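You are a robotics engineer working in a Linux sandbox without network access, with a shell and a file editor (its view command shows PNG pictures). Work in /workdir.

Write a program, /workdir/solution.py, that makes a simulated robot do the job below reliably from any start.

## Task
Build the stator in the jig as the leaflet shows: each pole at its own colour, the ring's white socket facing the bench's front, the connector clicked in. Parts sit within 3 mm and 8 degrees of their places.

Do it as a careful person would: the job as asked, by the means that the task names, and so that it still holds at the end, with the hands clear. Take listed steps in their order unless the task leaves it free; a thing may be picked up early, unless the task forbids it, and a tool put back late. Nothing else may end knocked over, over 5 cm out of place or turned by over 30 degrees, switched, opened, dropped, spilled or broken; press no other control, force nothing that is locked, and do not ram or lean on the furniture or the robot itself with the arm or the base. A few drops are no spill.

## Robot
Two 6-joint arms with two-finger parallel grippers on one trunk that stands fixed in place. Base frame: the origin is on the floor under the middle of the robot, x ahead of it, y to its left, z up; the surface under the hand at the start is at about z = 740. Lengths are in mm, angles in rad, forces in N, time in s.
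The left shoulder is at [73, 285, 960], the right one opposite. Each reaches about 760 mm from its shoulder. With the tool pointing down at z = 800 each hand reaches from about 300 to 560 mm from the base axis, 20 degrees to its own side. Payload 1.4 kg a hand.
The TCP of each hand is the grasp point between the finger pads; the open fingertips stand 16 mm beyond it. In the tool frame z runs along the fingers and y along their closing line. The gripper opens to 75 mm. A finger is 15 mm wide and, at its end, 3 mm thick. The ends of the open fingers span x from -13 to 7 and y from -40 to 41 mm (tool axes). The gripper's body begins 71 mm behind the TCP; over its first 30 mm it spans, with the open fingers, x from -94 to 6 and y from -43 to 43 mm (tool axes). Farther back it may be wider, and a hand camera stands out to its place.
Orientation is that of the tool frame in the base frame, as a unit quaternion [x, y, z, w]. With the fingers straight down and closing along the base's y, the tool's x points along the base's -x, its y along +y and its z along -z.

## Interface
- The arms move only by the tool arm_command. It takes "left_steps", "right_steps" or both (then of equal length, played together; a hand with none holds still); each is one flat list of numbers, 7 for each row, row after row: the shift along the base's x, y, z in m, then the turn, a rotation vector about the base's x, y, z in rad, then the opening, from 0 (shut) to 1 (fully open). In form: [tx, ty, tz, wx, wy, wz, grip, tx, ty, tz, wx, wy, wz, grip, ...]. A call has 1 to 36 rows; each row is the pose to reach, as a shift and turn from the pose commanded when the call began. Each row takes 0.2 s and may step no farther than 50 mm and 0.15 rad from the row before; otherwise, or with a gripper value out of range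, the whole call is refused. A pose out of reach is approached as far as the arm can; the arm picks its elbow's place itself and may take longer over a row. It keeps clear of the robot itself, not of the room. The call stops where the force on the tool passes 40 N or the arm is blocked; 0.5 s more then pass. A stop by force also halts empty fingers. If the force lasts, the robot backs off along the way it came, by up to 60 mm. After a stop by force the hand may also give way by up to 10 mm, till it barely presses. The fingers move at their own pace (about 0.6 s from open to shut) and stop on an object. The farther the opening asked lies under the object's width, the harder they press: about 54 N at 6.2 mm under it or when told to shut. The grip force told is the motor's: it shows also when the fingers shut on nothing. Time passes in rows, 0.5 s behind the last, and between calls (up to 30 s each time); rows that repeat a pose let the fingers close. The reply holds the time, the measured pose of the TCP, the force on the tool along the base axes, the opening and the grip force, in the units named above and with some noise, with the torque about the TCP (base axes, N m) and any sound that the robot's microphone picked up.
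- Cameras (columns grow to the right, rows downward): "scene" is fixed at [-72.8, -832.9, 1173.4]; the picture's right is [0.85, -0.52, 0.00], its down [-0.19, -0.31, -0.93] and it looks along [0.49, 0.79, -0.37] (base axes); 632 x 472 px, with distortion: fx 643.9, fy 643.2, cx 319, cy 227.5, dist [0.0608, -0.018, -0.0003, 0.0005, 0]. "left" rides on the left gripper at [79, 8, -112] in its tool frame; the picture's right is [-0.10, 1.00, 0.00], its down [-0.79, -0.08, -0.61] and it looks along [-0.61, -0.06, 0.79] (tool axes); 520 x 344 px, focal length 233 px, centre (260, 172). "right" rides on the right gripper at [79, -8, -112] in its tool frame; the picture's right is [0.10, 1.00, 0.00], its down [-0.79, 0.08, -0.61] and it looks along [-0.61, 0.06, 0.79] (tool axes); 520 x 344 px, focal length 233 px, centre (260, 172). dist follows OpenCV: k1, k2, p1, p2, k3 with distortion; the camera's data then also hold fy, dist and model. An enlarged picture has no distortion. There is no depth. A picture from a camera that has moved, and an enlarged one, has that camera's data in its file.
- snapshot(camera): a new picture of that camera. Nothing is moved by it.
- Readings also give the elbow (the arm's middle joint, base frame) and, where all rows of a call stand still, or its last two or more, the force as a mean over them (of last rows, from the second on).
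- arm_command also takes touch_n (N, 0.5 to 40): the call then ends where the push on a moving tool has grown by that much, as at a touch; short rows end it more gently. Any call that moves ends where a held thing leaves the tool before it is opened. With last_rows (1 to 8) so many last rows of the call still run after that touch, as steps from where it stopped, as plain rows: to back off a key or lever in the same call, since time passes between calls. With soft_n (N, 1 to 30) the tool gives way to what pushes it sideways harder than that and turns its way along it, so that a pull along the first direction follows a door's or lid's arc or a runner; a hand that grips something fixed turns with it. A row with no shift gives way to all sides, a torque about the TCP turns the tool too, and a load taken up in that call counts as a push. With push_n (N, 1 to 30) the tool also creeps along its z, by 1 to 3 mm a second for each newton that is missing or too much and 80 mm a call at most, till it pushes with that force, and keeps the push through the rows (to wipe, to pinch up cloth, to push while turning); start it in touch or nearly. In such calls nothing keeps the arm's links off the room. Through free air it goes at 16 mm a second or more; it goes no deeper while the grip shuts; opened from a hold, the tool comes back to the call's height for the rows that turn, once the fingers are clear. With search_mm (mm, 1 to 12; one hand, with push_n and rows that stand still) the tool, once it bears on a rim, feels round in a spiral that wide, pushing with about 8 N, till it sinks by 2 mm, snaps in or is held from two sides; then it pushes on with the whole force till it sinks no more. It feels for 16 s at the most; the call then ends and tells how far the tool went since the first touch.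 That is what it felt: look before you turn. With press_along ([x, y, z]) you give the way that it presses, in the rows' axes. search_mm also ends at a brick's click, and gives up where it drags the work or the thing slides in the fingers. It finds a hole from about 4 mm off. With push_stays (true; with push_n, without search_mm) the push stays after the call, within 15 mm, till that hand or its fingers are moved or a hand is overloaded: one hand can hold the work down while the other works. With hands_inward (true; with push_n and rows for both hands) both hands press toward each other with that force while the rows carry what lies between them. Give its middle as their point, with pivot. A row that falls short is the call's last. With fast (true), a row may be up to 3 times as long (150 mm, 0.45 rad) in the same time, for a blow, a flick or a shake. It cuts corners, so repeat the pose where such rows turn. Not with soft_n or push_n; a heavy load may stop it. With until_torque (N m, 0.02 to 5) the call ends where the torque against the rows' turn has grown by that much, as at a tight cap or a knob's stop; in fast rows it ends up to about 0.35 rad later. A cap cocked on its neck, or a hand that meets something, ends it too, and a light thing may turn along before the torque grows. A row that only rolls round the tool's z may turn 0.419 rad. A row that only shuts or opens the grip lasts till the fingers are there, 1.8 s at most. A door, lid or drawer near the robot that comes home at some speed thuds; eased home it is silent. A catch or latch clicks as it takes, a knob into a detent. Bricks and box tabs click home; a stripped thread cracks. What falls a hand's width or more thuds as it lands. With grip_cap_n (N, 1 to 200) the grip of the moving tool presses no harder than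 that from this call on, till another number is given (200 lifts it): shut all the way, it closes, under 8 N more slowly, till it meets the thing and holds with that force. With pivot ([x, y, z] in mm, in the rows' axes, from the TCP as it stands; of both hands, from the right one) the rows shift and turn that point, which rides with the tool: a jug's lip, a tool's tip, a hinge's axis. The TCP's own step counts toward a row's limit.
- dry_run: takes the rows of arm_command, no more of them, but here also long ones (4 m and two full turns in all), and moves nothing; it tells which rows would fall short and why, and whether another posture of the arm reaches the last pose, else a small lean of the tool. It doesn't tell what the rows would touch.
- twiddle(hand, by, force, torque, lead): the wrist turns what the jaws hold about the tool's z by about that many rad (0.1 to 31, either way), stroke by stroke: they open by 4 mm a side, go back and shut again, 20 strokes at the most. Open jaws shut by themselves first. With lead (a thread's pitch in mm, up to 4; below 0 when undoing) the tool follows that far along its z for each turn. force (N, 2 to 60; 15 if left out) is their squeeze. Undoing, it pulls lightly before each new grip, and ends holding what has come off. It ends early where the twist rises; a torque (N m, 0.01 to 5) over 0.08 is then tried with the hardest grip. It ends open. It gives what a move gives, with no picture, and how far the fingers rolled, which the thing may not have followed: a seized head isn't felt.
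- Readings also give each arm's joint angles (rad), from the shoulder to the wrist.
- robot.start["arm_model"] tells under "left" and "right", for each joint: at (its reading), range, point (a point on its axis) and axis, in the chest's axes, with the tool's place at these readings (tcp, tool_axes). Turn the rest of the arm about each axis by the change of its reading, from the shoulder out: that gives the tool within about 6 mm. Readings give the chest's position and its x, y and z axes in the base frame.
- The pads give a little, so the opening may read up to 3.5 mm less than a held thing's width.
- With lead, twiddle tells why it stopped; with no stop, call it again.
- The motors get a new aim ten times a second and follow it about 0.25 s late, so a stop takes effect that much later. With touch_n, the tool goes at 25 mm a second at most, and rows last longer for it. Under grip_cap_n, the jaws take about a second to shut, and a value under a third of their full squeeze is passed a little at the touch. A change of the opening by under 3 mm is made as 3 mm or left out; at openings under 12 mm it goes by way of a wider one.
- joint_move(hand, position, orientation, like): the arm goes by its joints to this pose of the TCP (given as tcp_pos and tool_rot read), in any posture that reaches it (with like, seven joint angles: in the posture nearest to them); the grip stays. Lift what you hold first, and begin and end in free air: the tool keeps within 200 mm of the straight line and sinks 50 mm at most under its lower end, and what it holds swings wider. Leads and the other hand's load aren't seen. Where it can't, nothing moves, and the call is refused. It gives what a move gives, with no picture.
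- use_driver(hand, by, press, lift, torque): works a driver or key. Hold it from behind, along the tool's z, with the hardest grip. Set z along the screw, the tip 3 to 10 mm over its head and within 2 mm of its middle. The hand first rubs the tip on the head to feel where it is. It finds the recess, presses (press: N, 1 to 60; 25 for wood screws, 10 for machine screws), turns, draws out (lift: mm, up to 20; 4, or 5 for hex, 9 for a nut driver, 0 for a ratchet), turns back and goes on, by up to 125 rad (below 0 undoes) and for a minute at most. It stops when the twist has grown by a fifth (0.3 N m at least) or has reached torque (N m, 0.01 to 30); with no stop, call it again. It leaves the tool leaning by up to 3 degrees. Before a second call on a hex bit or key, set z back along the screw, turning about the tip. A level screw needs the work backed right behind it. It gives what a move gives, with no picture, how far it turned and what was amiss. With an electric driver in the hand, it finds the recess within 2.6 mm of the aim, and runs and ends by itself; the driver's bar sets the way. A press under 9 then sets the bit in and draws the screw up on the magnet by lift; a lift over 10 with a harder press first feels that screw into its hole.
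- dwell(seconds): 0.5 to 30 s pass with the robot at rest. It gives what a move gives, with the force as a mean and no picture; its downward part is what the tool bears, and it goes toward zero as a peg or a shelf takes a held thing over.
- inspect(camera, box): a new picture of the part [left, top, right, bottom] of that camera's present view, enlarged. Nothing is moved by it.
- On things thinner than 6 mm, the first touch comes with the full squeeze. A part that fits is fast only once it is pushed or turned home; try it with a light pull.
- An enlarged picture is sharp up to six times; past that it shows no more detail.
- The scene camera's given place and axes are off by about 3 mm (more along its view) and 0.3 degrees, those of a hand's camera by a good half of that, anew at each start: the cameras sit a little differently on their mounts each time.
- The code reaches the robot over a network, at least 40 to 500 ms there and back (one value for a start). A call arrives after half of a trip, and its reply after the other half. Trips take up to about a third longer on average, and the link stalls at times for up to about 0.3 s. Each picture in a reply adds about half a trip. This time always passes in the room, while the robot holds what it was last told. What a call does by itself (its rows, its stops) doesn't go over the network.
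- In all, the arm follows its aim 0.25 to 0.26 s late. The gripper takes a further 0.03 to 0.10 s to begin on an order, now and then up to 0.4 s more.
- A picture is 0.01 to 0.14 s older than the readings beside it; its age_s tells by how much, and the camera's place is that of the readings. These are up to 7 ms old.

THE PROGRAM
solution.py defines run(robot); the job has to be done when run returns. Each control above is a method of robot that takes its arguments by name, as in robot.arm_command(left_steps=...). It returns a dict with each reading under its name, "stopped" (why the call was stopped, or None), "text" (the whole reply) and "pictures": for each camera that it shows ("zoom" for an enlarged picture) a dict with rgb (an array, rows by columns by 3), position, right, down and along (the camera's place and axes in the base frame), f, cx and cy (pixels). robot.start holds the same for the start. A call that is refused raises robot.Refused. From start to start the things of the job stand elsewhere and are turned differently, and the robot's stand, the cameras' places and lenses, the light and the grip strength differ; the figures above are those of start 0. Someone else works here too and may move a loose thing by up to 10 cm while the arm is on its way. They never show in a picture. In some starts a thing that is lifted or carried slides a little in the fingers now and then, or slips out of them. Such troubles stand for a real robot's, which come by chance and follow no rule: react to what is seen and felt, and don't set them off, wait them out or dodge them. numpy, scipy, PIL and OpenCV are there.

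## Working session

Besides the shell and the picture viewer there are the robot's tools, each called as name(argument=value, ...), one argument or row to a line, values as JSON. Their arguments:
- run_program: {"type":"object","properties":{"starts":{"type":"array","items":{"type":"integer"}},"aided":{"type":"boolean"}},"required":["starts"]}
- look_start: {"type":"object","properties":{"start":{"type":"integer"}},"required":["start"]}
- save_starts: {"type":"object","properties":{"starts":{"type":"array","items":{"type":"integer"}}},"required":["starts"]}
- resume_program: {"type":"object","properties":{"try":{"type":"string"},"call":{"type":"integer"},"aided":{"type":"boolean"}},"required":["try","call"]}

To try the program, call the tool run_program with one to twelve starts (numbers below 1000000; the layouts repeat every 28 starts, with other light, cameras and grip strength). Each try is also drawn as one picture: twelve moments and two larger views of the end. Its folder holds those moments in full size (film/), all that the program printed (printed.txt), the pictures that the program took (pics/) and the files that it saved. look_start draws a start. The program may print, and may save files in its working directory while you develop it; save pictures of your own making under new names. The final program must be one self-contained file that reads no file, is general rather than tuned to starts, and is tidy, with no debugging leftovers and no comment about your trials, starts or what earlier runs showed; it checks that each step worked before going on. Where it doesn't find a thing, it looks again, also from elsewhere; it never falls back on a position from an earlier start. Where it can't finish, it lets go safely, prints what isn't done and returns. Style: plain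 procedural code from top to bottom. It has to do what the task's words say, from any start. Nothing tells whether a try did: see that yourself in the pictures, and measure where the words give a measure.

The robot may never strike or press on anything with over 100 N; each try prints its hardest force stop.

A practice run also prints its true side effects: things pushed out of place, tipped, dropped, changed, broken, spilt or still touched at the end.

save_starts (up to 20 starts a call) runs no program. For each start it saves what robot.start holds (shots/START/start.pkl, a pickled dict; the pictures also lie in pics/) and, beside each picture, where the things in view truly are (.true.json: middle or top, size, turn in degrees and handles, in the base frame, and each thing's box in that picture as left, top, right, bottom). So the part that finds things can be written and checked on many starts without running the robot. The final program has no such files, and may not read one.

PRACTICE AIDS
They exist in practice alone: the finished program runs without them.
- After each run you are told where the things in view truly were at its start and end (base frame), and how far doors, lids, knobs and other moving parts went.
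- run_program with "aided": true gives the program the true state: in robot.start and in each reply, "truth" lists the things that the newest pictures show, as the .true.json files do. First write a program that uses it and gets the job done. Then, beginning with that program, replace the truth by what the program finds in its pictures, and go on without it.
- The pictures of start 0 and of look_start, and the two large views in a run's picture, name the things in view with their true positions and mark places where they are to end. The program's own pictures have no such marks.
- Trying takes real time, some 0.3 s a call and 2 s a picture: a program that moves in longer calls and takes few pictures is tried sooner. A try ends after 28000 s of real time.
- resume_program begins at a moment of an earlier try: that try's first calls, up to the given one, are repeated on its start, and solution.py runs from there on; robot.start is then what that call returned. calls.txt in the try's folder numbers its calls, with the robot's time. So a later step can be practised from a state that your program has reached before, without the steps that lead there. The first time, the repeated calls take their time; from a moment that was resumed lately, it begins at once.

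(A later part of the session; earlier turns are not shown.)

```bash
cd /workdir && cat src/3_pictures.py src/4_motion.py
```

```text
# ---------------------------------------------------------------- pictures

def ramp(x, a, b):
    return np.clip((x - a) / (b - a), 0, 1)


def make_view(picture, gain, T):
    """A colour-balanced picture, a map of each paint in it, and its camera."""
    rgb = cv2.GaussianBlur(picture['rgb'].astype(np.float32) * np.float32(gain), (0, 0), 0.7)
    hue, _, value = cv2.split(cv2.cvtColor(rgb, cv2.COLOR_RGB2HSV))
    hue = np.where(hue > 300, hue - 360, hue)
    r, g, b = cv2.split(rgb)
    tint = (value - np.minimum(np.minimum(r, g), b)) / (value + 8)
    vivid = ramp(tint, 0.3, 0.48)
    green = ramp((g - r) / (g + 8), 0.06, 0.16) * ramp((g - b) / (g + 8), -0.1, 0.02)
    maps = [vivid * ramp(hue, 15, 9) * ramp(hue, -30, -15),
            vivid * ramp(hue, 27, 34) * ramp(hue, 75, 58),
            vivid * ramp(hue, 190, 208) * ramp(hue, 260, 240),
            vivid * ramp(hue, 6, 12) * ramp(hue, 35, 28),
            (1 - vivid) * (1 - green) * ramp(r, 85, 170),
            (1 - vivid) * np.maximum((1 - green) * ramp(g, 150, 95), ramp(g, 80, 45)),
            np.zeros_like(r),
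            (1 - vivid) * green * ramp(g, 45, 80)]
    return {'rgb': rgb, 'maps': np.array(maps, np.float32), 'T': T, 'f': picture['f'],
            'centre': np.array([picture['cx'], picture['cy']]) - 0.5, 'size': np.array(rgb.shape[1::-1])}


def project(view, points):
    p = apply(inv(view['T']), points)
    depth = np.maximum(p[..., 2], 1.0)
    return view['centre'] + view['f'] * p[..., :2] / depth[..., None], depth


def on_level(view, pixels, z):
    """Where the rays through these pixels meet the height z."""
    xy = (np.asarray(pixels, float) - view['centre']) / view['f']
    ray = np.concatenate([xy, np.ones_like(xy[..., :1])], -1) @ view['T'][:3, :3].T
    return view['T'][:3, 3] + ray * (z - view['T'][2, 3]) / np.minimum(ray[..., 2:], -1e-3)


def cast(view, mesh, pixels):
    """The nearest face of the mesh at each pixel (-1 for none) and its depth."""
    uv, depth = project(view, mesh['faces'])
    u, v = uv[:, 1] - uv[:, 0], uv[:, 2] - uv[:, 0]
    keep = np.flatnonzero((u[:, 0] * v[:, 1] - u[:, 1] * v[:, 0] < -1e-2) & (depth.min(1) > 5)
                          & (uv.max(1) >= pixels.min(0)).all(1) & (uv.min(1) <= pixels.max(0)).all(1))
    face, near = np.full(len(pixels), -1), np.zeros(len(pixels))
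    if len(keep):
        low, high = uv[keep].min(1), uv[keep].max(1)
        x, y = pixels[:, :1], pixels[:, 1:]
        i, k = np.nonzero((x >= low[:, 0]) & (x <= high[:, 0]) & (y >= low[:, 1]) & (y <= high[:, 1]))
        solve = np.linalg.inv(np.concatenate([uv[keep], np.ones((len(keep), 3, 1))], 2))
        share = np.einsum('ni,nij->nj', np.c_[pixels[i], np.ones(len(i))], solve[k])
        inside = (share > -1e-6).all(1)
        i, k = i[inside], keep[k[inside]]
        nearness = (share[inside] / depth[k]).sum(1)
        order = np.argsort(nearness)
        face[i[order]], near[i[order]] = k[order], nearness[order]
    return face, 1 / np.maximum(near, 1e-6)


def outline(view, mesh, T, others=(), count=400):
    """Points on the edges of the mesh at pose T that the view should show, with the paint on either side."""
    edges = mesh['edges']
    facing = np.einsum('nij,nj->ni', edges[:, 2:], apply(inv(T), view['T'][:3, 3]) - edges[:, 0]) > 0
    sharp = np.einsum('ni,ni->n', edges[:, 2], edges[:, 3]) < 0.85
    index = np.flatnonzero((facing[:, 0] != facing[:, 1]) | (facing[:, 0] & (sharp | mesh['seams'])))
    ends = project(view, apply(T, edges[index, :2]))[0]
    span = ends[:, 1] - ends[:, 0]
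    length = np.linalg.norm(span, axis=1) * ((ends.max(1) > 0) & (ends.min(1) < view['size'])).all(1) + 1e-9
    total = np.cumsum(length)
    at = np.arange(0.5, total[-1], max(total[-1] / (3 * count), 2.0))
    k = np.searchsorted(total, at)
    part = 1 - (total[k] - at) / length[k]
    points = edges[index[k], 0] + part[:, None] * (edges[index[k], 1] - edges[index[k], 0])
    across = span[k, ::-1] * [1, -1] / length[k, None]
    uv, depth = project(view, apply(T, points))
    found = {'points': points, 'across': across, 'paints': np.zeros((len(k), 2), int)}
    if not len(k):
        return found
    scene = joined([moved(mesh, T), *others])
    face, hit = (a.reshape(4, -1) for a in
                 cast(view, scene, np.concatenate([uv + s * across for s in (-2.6, -0.4, 0.4, 2.6)])))
    own = (face >= 0) & (face < len(mesh['faces']))
    paint = np.where(face >= 0, scene['paints'][face], BENCH)
    normal = scene['normals'][face]
    bend = np.einsum('kni,kni->kn', normal[:-1], normal[1:])
    slack = 0.4 + 2 * depth / view['f']
    seen = ((own & (np.abs(hit - depth) < slack))[1:3].any(0) & (hit[1:3] > depth - 4 * slack).all(0)
            & (own | (hit > depth - slack)).all(0) & ((uv > 3) & (uv < view['size'] - 4)).all(1))
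    steady = (paint[0] == paint[1]) & (paint[2] == paint[3])
    crease = (bend[1] < 0.85) & (bend[0] > 0.9) & (bend[2] > 0.9) & (paint[1] != DARK) & (paint[1] != PLAIN)
    found['paints'] = np.where(own, paint, np.where(paint == BENCH, BENCH, PLAIN))[1:3].T
    found['paints'][paint[1] == paint[2]] = PLAIN
    keep = np.flatnonzero(seen & steady & ((paint[1] != paint[2]) | crease))
    keep = keep[np.linspace(0, len(keep) - 1, min(len(keep), count)).astype(int)]
    return {key: value[keep] for key, value in found.items()}


def trace(view, line, T, reach):
    """Looks across each outline point for its edge in the picture; gives the pixels and how clear each is."""
    uv = project(view, apply(T, line['points']))[0]
    steps = np.arange(-reach - 4, reach + 5)
    x, y = (np.float32(uv[:, i, None] + line['across'][:, i, None] * steps) for i in (0, 1))
    rows = np.arange(len(uv))
    colour = cv2.remap(view['rgb'], x, y, cv2.INTER_LINEAR, borderMode=cv2.BORDER_REPLICATE)
    slope = np.linalg.norm(np.gradient(colour, axis=1), axis=2)
    maps = np.array([cv2.remap(m, x, y, cv2.INTER_LINEAR, borderMode=cv2.BORDER_REPLICATE) for m in view['maps']])
    maps[BENCH] *= 0.4
    side = maps[line['paints'][:, 0], rows] - maps[line['paints'][:, 1], rows]
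    change = (side[:, 1:-7] + side[:, 2:-6] - side[:, 6:-2] - side[:, 7:-1]) / 2
    agree = np.where((line['paints'] >= PLAIN).all(1)[:, None], 0.6, ramp(change, 0.05, 0.6))
    before, here, after = slope[:, 3:-5], slope[:, 4:-4], slope[:, 5:-3]
    clear = agree * ramp(here, 2, 4) * here / (here + 8) * ((here >= before) & (here > after))
    best = np.argmax(clear * (1 - 0.4 * (steps[4:-4] / reach) ** 2), 1)
    a, b, c = before[rows, best], here[rows, best], after[rows, best]
    way = steps[4:-4][best] + np.clip(0.5 * (a - c) / np.minimum(a - 2 * b + c, -1e-6), -0.5, 0.5)
    return uv + way[:, None] * line['across'], clear[rows, best]


def nudged(T, step):
    """The pose shifted, and turned about its own origin, along the base's axes."""
    return pose(Rot.from_rotvec(step[3:]).as_matrix() @ T[:3, :3], T[:3, 3] + step[:3])


def offset(A, B):
    """The step that takes pose B to pose A."""
    return np.r_[A[:3, 3] - B[:3, 3], Rot.from_matrix(A[:3, :3] @ B[:3, :3].T).as_rotvec()]


def fit(views, mesh, T, doubt, others=(), reaches=(8, 4, 2), prior=None, count=400):
    """Draws the mesh's edges onto those in the views. doubt is the spread (mm, rad) of the prior pose.
    Gives the pose and the share of its outline that the pictures bear out."""
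    prior = T if prior is None else prior
    stiff = np.diag(1 / np.array(doubt, float) ** 2)
    for reach in reaches:
        lines = [(v, outline(v, mesh, T, others, count)) for v in views]
        traces = [(v, line, *trace(v, line, T, reach)) for v, line in lines if len(line['points']) > 10]
        if not traces:
            return T, 0.0
        for spread in (reach, reach / 2, reach / 4, reach / 4):
            H, g, good = stiff.copy(), stiff @ offset(prior, T), []
            for view, line, pixels, clear in traces:
                points = apply(T, line['points'])
                uv, depth = project(view, points)
                n = line['across']
                miss = np.einsum('ni,ni->n', pixels - uv, n)
                pull = np.c_[view['f'] * n, -np.einsum('ni,ni->n', uv - view['centre'], n)] / depth[:, None]
                pull = pull @ view['T'][:3, :3].T
                J = np.c_[pull, np.cross(points - T[:3, 3], pull)]
                weight = clear / (1 + (miss / spread) ** 2) ** 2 * 0.5
                H += J.T @ (J * weight[:, None])
                g += J.T @ (miss * weight)
                good.append((clear > 0.15) & (np.abs(miss) < 1.2))
            T = nudged(T, np.linalg.solve(H, g))
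    return T, float(np.concatenate(good).mean())


def slide(view, mesh, T, radius, others=(), level=True):
    """Shifts the mesh by up to radius (mm) to where its paints best match the view; gives the pose and a score."""
    line = outline(view, mesh, T, others, 150)
    painted = line['paints'].min(1, initial=BENCH) < PLAIN
    if painted.sum() < 10:
        return T, 0.0
    points, across, paints = apply(T, line['points'][painted]), line['across'][painted], line['paints'][painted]
    uv, depth = project(view, points)
    grain = int(np.clip(view['f'] / depth.mean() * 0.6, 1, 4))
    r = int(radius * view['f'] / depth.mean() / grain) + 1
    pad = r + 4
    if (grain, pad) not in view:
        small = [cv2.resize(m, None, fx=1 / grain, fy=1 / grain, interpolation=cv2.INTER_AREA) for m in view['maps']]
        small[BENCH] = small[BENCH] * 0.4
        view[grain, pad] = np.pad(small, ((0, 0), (pad, pad), (pad, pad)), 'edge')
    maps = view[grain, pad]
    score = np.zeros((2 * r + 1, 2 * r + 1), np.float32)
    for sign in (1, -1):
        corner = np.rint((uv + 0.5) / grain - 0.5 - sign * 1.3 * across).astype(int) + pad - r
        for (x, y), (a, b) in zip(corner, paints):
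            window = maps[:, y:y + 2 * r + 1, x:x + 2 * r + 1]
            score += sign * (window[a] - window[b])
    y, x = np.unravel_index(np.argmax(score), score.shape)
    middle = points.mean(0)
    at, depth = project(view, middle)
    way = np.array([x - r, y - r]) * grain
    if level:
        step = on_level(view, at + way, middle[2]) - middle
    else:
        step = view['T'][:3, :2] @ way * depth / view['f']
    return pose(T[:3, :3], T[:3, 3] + step), float(score[y, x] / len(uv))


# ---------------------------------------------------------------- moving a soft arm

# For each joint (rad): how far its aim must lead to keep it sliding; how far a tap of one row must reach, up and
# down, before it moves at all; and the share of the rest that it then follows.
DRAG = np.array([9, 28, 16, 15, 12, 11]) / 1000
KICK = np.array([[18, 36, 25, 17, 18, 15], [18, 44, 25, 17, 18, 15]]) / 1000
GIVE = np.array([1.0, 0.72, 0.9, 0.58, 0.62, 0.57])
JOINT_SETS = np.array(list(itertools.product((0, 1), repeat=6)))[1:]
FULL_GAP = 75.0


def camera_pose(picture):
    axes = np.array([picture['right'], picture['down'], picture['along']]).T
    return pose(Rot.from_matrix(axes).as_matrix(), picture['position'])


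def new_arm(robot, hand):
    """bias: what the joints (6) and the shoulder's place (3) truly differ by from their readings.
    rest: the lead of the aim at which a joint feels no pull."""
    arm = {'robot': robot, 'hand': hand, 'opening': FULL_GAP, 'load': None, 'bias': np.zeros(9),
           'rest': np.zeros(6), 'kick': KICK.copy(), 'gain': np.ones(3), 'fingertips': {}, 'set': False}
    take_reading(arm, robot.start)
    arm['aim'] = arm['q']
    arm['mount'] = inv(tool_pose(arm)) @ camera_pose(robot.inspect(camera=hand, box=[0, 0, 260, 172])['pictures']['zoom'])
    return arm


def tool_pose(arm, q=None):
    return shift(*arm['bias'][6:]) @ forward(arm['hand'], (arm['q'] if q is None else q) + arm['bias'][:6])


def joints_for(arm, T):
    return inverse(arm['hand'], shift(*-arm['bias'][6:]) @ T) - arm['bias'][:6]


def within_reach(q, margin=0.0):
    return bool((q > LIMITS[0] + 0.05 + margin).all() and (q < LIMITS[1] - 0.05 - margin).all()
                and q[2] > STRAIGHT_ELBOW + 0.12 + 3 * margin)


def carry_load(arm):
    if arm['load']:
        arm['load']['T'] = tool_pose(arm) @ arm['load']['in hand']


def take_reading(arm, reply):
    hand = arm['hand']
    q = np.array(reply[hand + '_joint angles'])[[0, 1, 3, 4, 5, 6]] - [0, 0, 0, 0, np.pi / 2, 0]
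    arm['q'] = q * ([-1, 1, 1, 1, -1, -1] if hand == 'left' else 1)
    arm['gap'] = reply[hand + '_finger_gap']
    carry_load(arm)


def play(arm, aims, **options):
    """Aims the joints at these angles, one row each (more where a step would be too long)."""
    hand, rows = arm['hand'], [arm['aim']]
    for q in aims:
        step = offset(forward(hand, q + arm['rest']), forward(hand, rows[-1]))
        count = int(max(np.linalg.norm(step[:3]) / 48, np.linalg.norm(step[3:]) / 0.145)) + 1
        rows += list(np.linspace(rows[-1], q + arm['rest'], count + 1)[1:])
    for first in range(1, len(rows), 36):
        origin, chunk = forward(hand, arm['aim']), rows[first:first + 36]
        steps = [[*(offset(forward(hand, q), origin) / [1000, 1000, 1000, 1, 1, 1]), arm['opening'] / FULL_GAP]
                 for q in chunk]
        reply = arm['robot'].arm_command(**{hand + '_steps': np.ravel(steps).tolist()}, **options)
        take_reading(arm, reply)
        arm['aim'] = arm['q'] + arm['rest'] if reply['stopped'] else chunk[-1]
        if reply['stopped']:
            break
    return reply


def follow(arm, path):
    """Leads the joints along a path, each far enough ahead to overcome its friction. Tells whether it got through."""
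    lead, aims = np.zeros(6), []
    for before, q in zip([arm['q'], *path], path):
        lead = np.clip(lead + (q - before) / 0.004, -1, 1)
        aims.append(q + lead * DRAG)
    far = np.abs(path[-1] - arm['q']) > 0.03
    if play(arm, aims + [aims[-1], path[-1]])['stopped']:
        return False
    arm['rest'] += 0.2 * far * np.clip(path[-1] - arm['q'], -0.02, 0.02)
    return True


def eased(rows):
    """Shares of a way, one for each row, slow at both ends."""
    return (1 - np.cos(np.linspace(0, np.pi, int(rows) + 4)[1:])) / 2


def straight_path(arm, A, B, pace=8.0):
    step = offset(B, A)
    rows = max(np.linalg.norm(step[:3]) / pace, np.linalg.norm(step[3:]) / 0.05)
    return [joints_for(arm, nudged(A, step * share)) for share in eased(rows)]


def joint_path(arm, a, b):
    step = offset(tool_pose(arm, b), tool_pose(arm, a))
    rows = max(np.linalg.norm(step[:3]) / 26, np.linalg.norm(step[3:]) / 0.09, np.abs(b - a).max() / 0.09)
    return [a + (b - a) * share for share in eased(rows)]


def glide(arm, T, pace=8.0):
    """Moves the tool straight to a pose, as far as that is within reach."""
    path = [q for q in straight_path(arm, tool_pose(arm), T, pace) if within_reach(q)]
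    return bool(path) and follow(arm, path)


def set_opening(arm, gap, **options):
    rows = 3 + int(abs(gap - arm['gap']) / 25) + 3 * bool(options)
    arm['opening'] = min(gap, FULL_GAP)
    play(arm, [arm['q']] * rows, **options)


def misfit(now, goal, slack):
    """The step from now to goal in units of the slack, which is given along the goal's own axes."""
    return np.kron(np.eye(2), goal[:3, :3].T) @ offset(goal, now) / slack


def tap(arm, now, goal, slack):
    """Brings a frame that rides with the tool toward a goal, by one tap on as few joints as will do."""
    miss = misfit(now, goal, slack)
    effect = np.kron(np.eye(2), goal[:3, :3].T) @ jacobian(
        arm['hand'], arm['q'] + arm['bias'][:6], inv(tool_pose(arm)) @ now) / np.array(slack)[:, None]
    weight = (effect ** 2).sum(0)
    choices = []
    for used in JOINT_SETS:
        A = effect * used
        step = np.linalg.solve(A.T @ A + np.diag(weight * 0.015), A.T @ miss)
        scatter = weight @ (0.015 * step ** 2 + used * 0.0012 ** 2)
        choices.append((((miss - A @ step) ** 2).sum() + scatter, step))
    step = min(choices, key=lambda choice: choice[0])[1]
    step = step / max(1, (np.abs(step) / [0.015, 0.02, 0.035, 0.035, 0.035, 0.05]).max())
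    way, sign, q = ((step < 0).astype(int), np.arange(6)), np.sign(step), arm['q']
    play(arm, [q, q + sign * arm['kick'][way] + step / GIVE, q + step, q + step])
    short = sign * (q + step - arm['q']) / GIVE
    arm['kick'][way] += np.clip(0.4 * short, -0.003, 0.003) / (1 + np.abs(step) / 0.02)
    arm['kick'] = np.clip(arm['kick'], 0.4 * KICK, 1.8 * KICK)
```

```bash
cd /workdir && cat src/5_looking.py src/6_finding.py src/7_planning.py
```

```text
# ---------------------------------------------------------------- looking with a hand camera

PICTURE = np.array([520, 344])
FOCAL = 233.1
BENCH_COLOUR = np.array([105.0, 135.0, 117.0])
BIAS_DOUBT = np.array([0.01, 0.01, 0.01, 0.025, 0.02, 0.025, 2.5, 2.5, 1.0])


def whole_view(arm):
    """A whole picture; the bench in it sets the camera's colour balance."""
    picture = arm['robot'].snapshot(camera=arm['hand'])['pictures'][arm['hand']]
    pixels = picture['rgb'][:PICTURE[1] // 2].reshape(-1, 3).astype(float)
    green = pixels[(pixels[:, 1] > 1.1 * pixels[:, 0]) & (pixels[:, 1] > 0.95 * pixels[:, 2]) & (pixels[:, 1] > 50)]
    if len(green) > len(pixels) / 3:
        arm['gain'] = BENCH_COLOUR / np.median(green, 0)
    return make_view(picture, arm['gain'], tool_pose(arm) @ arm['mount'])


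def close_view(arm, point, radius):
    """An enlarged picture of all within this radius of the point."""
    camera = tool_pose(arm) @ arm['mount']
    at, depth = project({'T': camera, 'f': FOCAL, 'centre': PICTURE / 2}, point)
    half = np.clip(radius * FOCAL / depth / PICTURE[1], 1 / 12, 1 / 2.2) * PICTURE
    at = np.clip(at, half, PICTURE - half)
    picture = arm['robot'].inspect(camera=arm['hand'], box=np.r_[at - half, at + half].tolist())['pictures']['zoom']
    return make_view(picture, arm['gain'], camera)


def middle(thing):
    return apply(thing['T'], UP * KINDS[thing['kind']]['height'] / 2)


def view_of(arm, thing, margin):
    kind = KINDS[thing['kind']]
    return close_view(arm, middle(thing), np.hypot(kind['radius'], kind['height'] / 2) + margin)


def hiders(cell, arm, thing):
    """The meshes of the fingers and of all that stands near the thing."""
    near = [other for other in cell['things'] if other is not thing
            and apart(other['T'], thing['T']) < KINDS[other['kind']]['radius'] + KINDS[thing['kind']]['radius'] + 45]
    return [moved(finger_mesh(arm['gap']), tool_pose(arm))] + [moved(KINDS[t['kind']]['mesh'], t['T']) for t in near]


def measure(cell, arm, thing, search, doubt, level=True):
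    """The thing's pose in a new picture, looked for within search mm of where it should be, and how well it fits."""
    view, mesh, others = view_of(arm, thing, search + 3), KINDS[thing['kind']]['mesh'], hiders(cell, arm, thing)
    T = slide(view, mesh, thing['T'], search, others, level)[0]
    return fit([view], mesh, T, doubt, others, (8, 4, 2) if search > 5 else (4, 2), thing['T'])


def correct_bias(arm, seen, known):
    """Changes the arm's bias as little as will make its camera see something where it is known to be."""
    effect = np.c_[jacobian(arm['hand'], arm['q'] + arm['bias'][:6], inv(tool_pose(arm)) @ seen), np.eye(6)[:, :3]]
    spread = effect * BIAS_DOUBT ** 2
    noise = np.diag([0.02] * 3 + [0.0003] * 3) ** 2
    arm['bias'] += spread.T @ np.linalg.solve(spread @ effect.T + noise, offset(known, seen))
    carry_load(arm)


def sight_jig(cell, arm, search=4):
    """Corrects the arm's bias by where its camera sees the jig. Tells whether it did see it."""
    T, quality = measure(cell, arm, cell['jig'], search, [search] * 3 + [search / 500] * 3)
    if quality > 0.45:
        correct_bias(arm, T, cell['jig']['T'])
    return quality > 0.45


def sight_thing(cell, arm, thing, search=4):
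    """Updates the pose of a thing that rests somewhere. Tells whether it is there."""
    T, quality = measure(cell, arm, thing, search, [search] * 3 + [search / 500] * 2 + [search / 60])
    if quality > 0.5:
        thing['T'] = T
    return quality > 0.5


def sight_load(cell, arm, search=2):
    """Updates how the held thing sits in the fingers. Tells whether it is there."""
    T, quality = measure(cell, arm, arm['load'], search, [search / 2] * 3 + [search / 50] * 3, level=False)
    if quality > 0.45:
        arm['load']['in hand'] = inv(tool_pose(arm)) @ T
        carry_load(arm)
    return quality > 0.45


def fingertip_ray(arm, side):
    """The way from the camera to the corner of an open finger in the tool's axes, if only bench is behind it."""
    tool = tool_pose(arm)
    corner = apply(tool, (6, side * FULL_GAP / 2, 16))
    view = close_view(arm, corner, 10)
    u, v = project(view, corner)[0].astype(int)
    rgb, bench = view['rgb'][v - 75:v + 75, u - 75:u + 75], view['maps'][BENCH, v - 75:v + 75, u - 75:u + 75]
    y, x = np.nonzero(rgb[..., 1] < (np.median(rgb[:10, :, 1]) + 35) / 2)
    if bench[:10].mean() < 0.8 or not 200 < len(x) < 11000:
        return None
    lead = -y - 0.9 * side * x
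    best = lead >= lead.max() - 1
    x, y = x[best].mean(), y[best].mean()
    if y < 12 or bench[:int(y) - 9].min() < 0.1:
        return None
    ray = arm['mount'][:3, :3] @ np.r_[([u - 75 + x, v - 75 + y] - view['centre']) / view['f'], 1]
    return ray / np.hypot(ray[0], ray[2])


def seat_camera(arm, rays):
    """Sets the camera's place on the hand from the rays to both fingertips, whose distance is known."""
    distance = (FULL_GAP + 0.3) / (rays[1][1] - rays[-1][1])
    arm['mount'][:3, 3] = (6, 0, 16) - distance * (rays[1] + rays[-1]) / 2


# ---------------------------------------------------------------- finding things on the bench

GRID = np.stack(np.meshgrid(np.arange(100, 800, 2.0), np.arange(-640, 640, 2.0), indexing='ij'), -1)
# How each kind looks from above: a height, and there rings of (paint, inner radius, outer radius, weight).
LOOKS = {'jig': (20, [(LIGHT, 29, 36, 0.7), (LIGHT, 0, 11, 0.3), (LIGHT, 39, 48, -1), (BENCH, 0, 48, -1)]),
         **{name: (24, [(k, 0, 6, 1), (k, 12, 16, -1)]) for k, name in enumerate(POLES)},
         'shell': (23, [(LIGHT, 28, 31, 2), (LIGHT, 21, 25, -1), (LIGHT, 34, 38, -1), (LIGHT, 0, 20, -2)]),
         'ring': (12, [(ORANGE, 18, 26, 1.3), (DARK, 14, 27, 0.6), (DARK, 34, 39, -0.6), (BENCH, 15, 26, -0.5)]),
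         'can': (33, [(LIGHT, 0, 15, 1), (DARK, 0, 15, 0.6), (LIGHT, 22, 27, -1), (DARK, 22, 27, -0.6)]),
         'connector': (12, [(ORANGE, 0, 6, 1), (ORANGE, 15, 20, -1), (DARK, 0, 20, -0.7)])}
TURNS = {'jig': 36, 'ring': 20}


def from_above(arm, view, height):
    """The paint maps laid onto the grid, as if all in them were this high; last, a map of what is in sight."""
    hand = np.zeros(view['maps'][0].shape, np.float32)
    for face in project(view, apply(tool_pose(arm), finger_mesh(arm['gap'])['faces']))[0]:
        cv2.fillConvexPoly(hand, face.astype(np.int32), 1)
    hand[235:] = 1
    free = 1 - cv2.dilate(hand, np.ones((13, 13)))
    uv, depth = project(view, np.dstack([GRID, np.full(GRID.shape[:2], BENCH_Z + height)]))
    uv = np.where(depth[..., None] < 430, uv, -9).astype(np.float32)
    return [cv2.remap(image, uv[..., 0], uv[..., 1], cv2.INTER_LINEAR) for image in [*view['maps'] * free, free]]


def ring_mean(image, inner, outer):
    steps = np.arange(-(outer // 2) - 1, outer // 2 + 2) * 2
    r = np.hypot(*np.meshgrid(steps, steps))
    kernel = ramp(r, inner - 1, inner + 1) * ramp(r, outer + 1, outer - 1)
    return cv2.filter2D(image, -1, kernel / kernel.sum())


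def likely_places(arm, view, kind):
    """Points where the view may show a thing of this kind, the likeliest first."""
    height, rings = LOOKS[kind]
    *maps, seen = from_above(arm, view, height)
    radius = KINDS[kind]['radius']
    score = sum(weight * ring_mean(maps[paint], inner, outer) for paint, inner, outer, weight in rings)
    around = ring_mean(maps[BENCH], radius + 8, radius + 18) / (ring_mean(seen, radius + 8, radius + 18) + 0.01)
    score *= ramp(around, 0.2, 0.45) * ramp(ring_mean(seen, 0, radius), 0.8, 1)
    peaks = np.argwhere((score == cv2.dilate(score, np.ones((13, 13)))) & (score > 0.25))
    peaks = sorted(map(tuple, peaks), key=lambda at: -score[at])
    return [np.r_[GRID[at], BENCH_Z + height] for at in peaks]


def resting(kind, rest, place, yaw):
    """The pose of a thing whose middle is over this place on the bench."""
    R = rz(yaw) @ Rot.align_vectors([UP], [rest['up']])[0].as_matrix()
    bottom = (KINDS[kind]['mesh']['faces'] @ R[2]).min()
    return pose(R, np.r_[place[:2] - R[:2, 2] * KINDS[kind]['height'] / 2, BENCH_Z + rest['raised'] - bottom])


def identify(cell, arm, kind, place, known=None):
    """Looks closely for a thing of this kind near the place, at any turn or as it is known; gives it, or None."""
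    view, mesh = close_view(arm, place, KINDS[kind]['radius'] + 22), KINDS[kind]['mesh']
    others = hiders(cell, arm, known or {'kind': kind, 'T': shift(*place)})
    best, best_T = 0.0, None
    for rest in RESTS[kind]:
        turns = 1 if kind in ('shell', 'can') and rest['up'] is UP else TURNS.get(kind, 14)
        yaws = [np.arctan2(known['T'][1, 0], known['T'][0, 0])] if known else np.arange(turns) * 2 * np.pi / turns
        guesses = [slide(view, mesh, resting(kind, rest, place, yaw), 14, others) for yaw in yaws]
        for T, score in sorted(guesses, key=lambda guess: -guess[1])[:3]:
            if score > 0.15:
                T, quality = fit([view], mesh, T, [10, 10, 3, 0.03, 0.03, 0.3], others, (5, 4, 3, 2))
                if quality > best:
                    best, best_T = quality, T
        if best > 0.7 and kind != 'connector':
            break
    return {'kind': kind, 'T': best_T, 'seat': None} if best > 0.55 else None


def of_kind(cell, kind):
    return [thing for thing in cell['things'] if thing['kind'] == kind]


def covered(cell, view, point):
    """Whether a known thing shows at this point of the view."""
    ray = point - view['T'][:3, 3]
    for thing in cell['things']:
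        kind = KINDS[thing['kind']]
        axis = apply(thing['T'], np.outer([0.15, 0.5, 0.9], UP * kind['height'])) - view['T'][:3, 3]
        if np.linalg.norm(np.cross(axis, ray), axis=1).min() < (kind['radius'] + 5) * np.linalg.norm(ray):
            return True
    return False


def missing(cell):
    return [kind for kind in KINDS if len(of_kind(cell, kind)) < KINDS[kind]['count']]


def find_missing(cell, arm, view):
    """Adds to the known things those missing ones that the view shows."""
    for kind in missing(cell):
        misses = 0
        for place in likely_places(arm, view, kind):
            if misses < 2 and kind in missing(cell) and not covered(cell, view, place):
                thing = identify(cell, arm, kind, place)
                if thing and all(np.abs(misfit(thing['T'], other['T'], [20, 20, 20, 0.3, 0.3, 0.3])).max() > 1
                                 for other in of_kind(cell, kind)):
                    cell['things'].append(thing)
                else:
                    misses += 1


# ---------------------------------------------------------------- keeping clear and choosing grasps

STAND_X, STAND_Y, STAND_TOP = 172, 450, 865
LEAFLET_SLOPE = 1.9
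PARKED = {'left': np.array([0.7, -0.2, 1.9, 1.3, 0, 0]), 'right': np.array([-0.7, -0.2, 1.9, 1.3, 0, 0])}
# Points (x, z) on the outline of a finger, and points on the gripper's body and on its camera, in the tool's frame.
FINGER_RIM = np.array([(6, 16), (0, 16), (-6.5, 16), (6, 6), (6, -6), (6, -20), (6, -38), (6, -55), (-15, 7), (-24, -2),
                       (-33, -11), (-43, -20), (-53, -28), (-63, -34), (-74, -40), (-86, -44)])
HAND_BODY = np.array([*itertools.product((-94, -70, -44, -20, 6), range(-50, 51, 20), (-71, -100)),
                      *itertools.product((62, 80, 98), (-24, 0, 24), (-100, -118, -136))])
PAD = np.array([(x, 0, z) for z in np.arange(16, -10, -0.5) for x in np.arange(6, z - 23, -0.5)])


def map_ground(cell):
    """Heights to keep above. Whatever isn't bare bench or a known part may be the leaflet, which leans back."""
    strange = cv2.morphologyEx(np.uint8(cell['bare'] < 0.5), cv2.MORPH_OPEN, np.ones((3, 3)))
    for thing in cell['things']:
        strange[np.linalg.norm(GRID - middle(thing)[:2], axis=2) < KINDS[thing['kind']]['radius'] + 18] = 0
    depth = 2 * cv2.distanceTransform(cv2.dilate(strange, np.ones((5, 5))), cv2.DIST_L2, 3)
    cell['ground'] = BENCH_Z + np.minimum(LEAFLET_SLOPE * depth, 270) * (GRID[..., 0] > 400)
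    on_jig = np.abs((GRID - cell['jig']['T'][:2, 3]) @ cell['jig']['T'][:2, :2]).max(2) < 53
    cell['ground'][on_jig] = cell['jig']['T'][2, 3] + 9
    cell['ground'][(GRID[..., 0] < STAND_X) & (np.abs(GRID[..., 1]) < STAND_Y)] = STAND_TOP


def posts(cell, without):
    """Upright cylinders (x, y, radius, top) round all parts but one."""
    found = [(0, 0, 0, 0)]
    for thing in cell['things']:
        kind, T = KINDS[thing['kind']], thing['T']
        if thing is without or thing is cell['jig']:
            continue
        if thing['seat'] is not None:
            found.append((*T[:2, 3], kind['radius'], T[2, 3] + kind['height'] - 1))
            if thing['kind'] == 'ring':
                found.append((*(T @ SOCKET)[:2, 3], 10, T[2, 3] + 17))
        elif T[2, 2] > 0.9:
            found.append((*T[:2, 3], kind['radius'] + 6, BENCH_Z + kind['height'] + 7))
        else:
            found.append((*middle(thing)[:2], kind['height'] / 2 + 9, BENCH_Z + 2 * kind['radius'] + 4))
    return np.array(found, float)


def headroom(cell, points, obstacles):
    """How far the points stay above the ground and the obstacles."""
    at = np.clip((points[:, :2] - GRID[0, 0]) // 2, 0, np.array(GRID.shape[:2]) - 1).astype(int)
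    over = np.linalg.norm(points[:, None, :2] - obstacles[:, :2], axis=2) < obstacles[:, 2]
    return (points[:, 2] - np.maximum(cell['ground'][at[:, 0], at[:, 1]], (over * obstacles[:, 3]).max(1))).min()


def hand_points(gap):
    x, z = FINGER_RIM.T
    outside = gap / 2 + np.interp(z, FINGER[:, 0], FINGER[:, 2])
    return np.vstack([np.c_[x, side * y, z] for side in (1, -1) for y in (outside, np.full(len(z), gap / 2))]
                     + [HAND_BODY])


def travel(cell, arm, T):
    """Takes the hand and its load to a pose: up as far as needed, across, and down."""
    here, points, obstacles = tool_pose(arm), hand_points(arm['opening']), posts(cell, arm['load']) + [0, 0, 10, 0]
    if arm['load']:
        points = np.vstack([points, apply(arm['load']['in hand'], KINDS[arm['load']['kind']]['mesh']['faces'][::5, 0])])
    for level in np.arange(0, 160, 10) + min(here[2, 3], T[2, 3]):
        a, b = (shift(z=max(level - X[2, 3], 0)) @ X for X in (here, T))
        across = joint_path(arm, joints_for(arm, a), joints_for(arm, b))
        if all(headroom(cell, apply(tool_pose(arm, q), points), obstacles) > 13 for q in across):
            break
    up, down = (straight_path(arm, A, B, 14) if abs(A[2, 3] - B[2, 3]) > 1 else [] for A, B in ((here, a), (b, T)))
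    return follow(arm, np.clip(up + across + down, LIMITS[0] + 0.05, LIMITS[1] - 0.05))


def park(cell, arm):
    if np.abs(arm['q'] - PARKED[arm['hand']]).max() > 0.1:
        travel(cell, arm, tool_pose(arm, PARKED[arm['hand']]))


def take_turn(cell, arm):
    """Gets the other arm out of this one's way."""
    for other in cell['arms']:
        if other is not arm:
            park(cell, other)


def rest_of(thing):
    return max(RESTS[thing['kind']], key=lambda rest: thing['T'][2, :3] @ rest['up'])


def grasps(rest):
    """Ways to take a thing that rests so: the poses of the tool and of the gripped spot, in the thing's frame."""
    if 'grasps' not in rest:
        rest['grasps'] = []
        for axis, side, lean in itertools.product(rest['axes'], (1, -1), range(-50, 36, 5)):
            y = side * np.array(axis) / np.linalg.norm(axis)
            x = np.cross(rest['up'], y) / np.linalg.norm(np.cross(rest['up'], y))
            spot = pose(np.array([x, y, np.cross(x, y)]).T, rest['point'])
            pad = PAD @ ry(np.radians(lean)).T
            tip = pad[:, 2].max()
            centre = pad[pad[:, 2] > tip - min(rest['depth'], 7), 0].mean()
            tool = spot @ pose(ry(np.radians(lean)), (-centre, 0, rest['depth'] - tip))
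            gap = min(rest['width'] + 14, FULL_GAP)
            rest['grasps'].append({'tool': tool, 'spot': spot, 'width': rest['width'], 'depth': rest['depth'],
                                   'gap': gap, 'open': apply(tool, hand_points(gap)),
                                   'ajar': apply(tool, hand_points(rest['width'] + 7))})
    return rest['grasps']


def effort(cell, arm, T, grasp, fingers, obstacles):
    """How awkward this grasp is on a thing at pose T; infinite if it can't be done."""
    tool = T @ grasp['tool']
    q = joints_for(arm, tool)
    if not within_reach(q, 0.06) or not within_reach(joints_for(arm, shift(z=35) @ tool), 0.02):
        return np.inf
    if headroom(cell, apply(T, grasp[fingers]), obstacles) < 0:
        return np.inf
    return (np.arccos(min(-tool[2, 2], 1)) / 0.4) ** 2 + (0.45 / (q[2] - STRAIGHT_ELBOW)) ** 2 + (q[5] / 2.4) ** 4


def efforts(cell, T, rest, fingers, obstacles):
    """The effort for each arm (rows) and each grasp (columns)."""
    return np.array([[effort(cell, arm, T, grasp, fingers, obstacles) for grasp in grasps(rest)]
                     for arm in cell['arms']])


def as_it_rests(thing):
    """The thing's pose, set level on the bench."""
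    rest = rest_of(thing)
    R = thing['T'][:3, :3] @ resting(thing['kind'], rest, np.zeros(2), 0)[:3, :3].T
    return resting(thing['kind'], rest, middle(thing), np.arctan2(R[1, 0], R[0, 0]))


def easiest(cell, thing, goals, extra=0.0):
    """The easiest way to take the thing to one of these poses in one go; extra is an added effort for each."""
    rest, obstacles = rest_of(thing), posts(cell, thing)
    total = efforts(cell, as_it_rests(thing), rest, 'open', obstacles) + np.reshape(extra, (-1, 1, 1)) + [
        efforts(cell, goal, rest, 'ajar', obstacles) for goal in goals]
    goal, arm, grasp = np.unravel_index(np.argmin(total), total.shape)
    return {'effort': total.min(), 'thing': thing, 'arm': cell['arms'][arm], 'grasp': grasps(rest)[grasp],
            'goal': goals[goal]}


def free_places(cell, thing, count):
    """Places on the bench with room for the thing, near it and the jig but spread out."""
    room = 2 * cv2.distanceTransform(np.uint8(cv2.blur(cell['bare'], (3, 3)) > 0.4), cv2.DIST_L2, 3)
    for x, y, radius, _ in [*posts(cell, thing), (*cell['jig']['T'][:2, 3], 60, 0)]:
        room = np.minimum(room, np.linalg.norm(GRID - (x, y), axis=2) - radius)
    room -= KINDS[thing['kind']]['radius']
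    way = sum(np.linalg.norm(GRID - place[:2], axis=2) for place in (middle(thing), middle(cell['jig']), (330, 0)))
    score = np.where((room > 22) & (GRID[..., 0] > 260), 4 * np.minimum(room, 50) - way, -np.inf)
    places = []
    for _ in range(count):
        places.append(GRID[np.unravel_index(np.argmax(score), score.shape)])
        score[np.linalg.norm(GRID - places[-1], axis=2) < 55] -= 1000
    return places


def by_way_of_bench(cell, thing, seats):
    """The easiest way to set the thing down so that a second grasp can take it to one of the seats."""
    kind, obstacles = thing['kind'], posts(cell, thing)
    rest = RESTS[kind][kind == 'connector']
    yaws = np.radians(range(0, 360, 120 if kind in ('shell', 'ring') else 30))
    stops = [resting(kind, rest, place, yaw) for place in free_places(cell, thing, 9) for yaw in yaws]
    seating = np.min([efforts(cell, seat, rest, 'ajar', obstacles) for seat in seats], 0)
    onward = [min((efforts(cell, stop, rest, 'open', obstacles) + seating).min(), 100) for stop in stops]
    return easiest(cell, thing, stops, np.add(onward, [apart(stop, thing['T']) / 200 for stop in stops]))


def plan_move(cell, things, seats):
    """The next move for one of these like things: into a seat if there is an easy way, else to the bench."""
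    ready = [thing for thing in things if thing['kind'] == 'connector' or rest_of(thing)['up'] is UP]
    plans = [dict(easiest(cell, thing, seats), seat=True) for thing in ready]
    if min([plan['effort'] for plan in plans], default=np.inf) > 3:
        for plan in [by_way_of_bench(cell, thing, seats) for thing in things]:
            plans.append(dict(plan, seat=False, effort=plan['effort'] + 2))
    return min(plans, key=lambda plan: plan['effort'])
```

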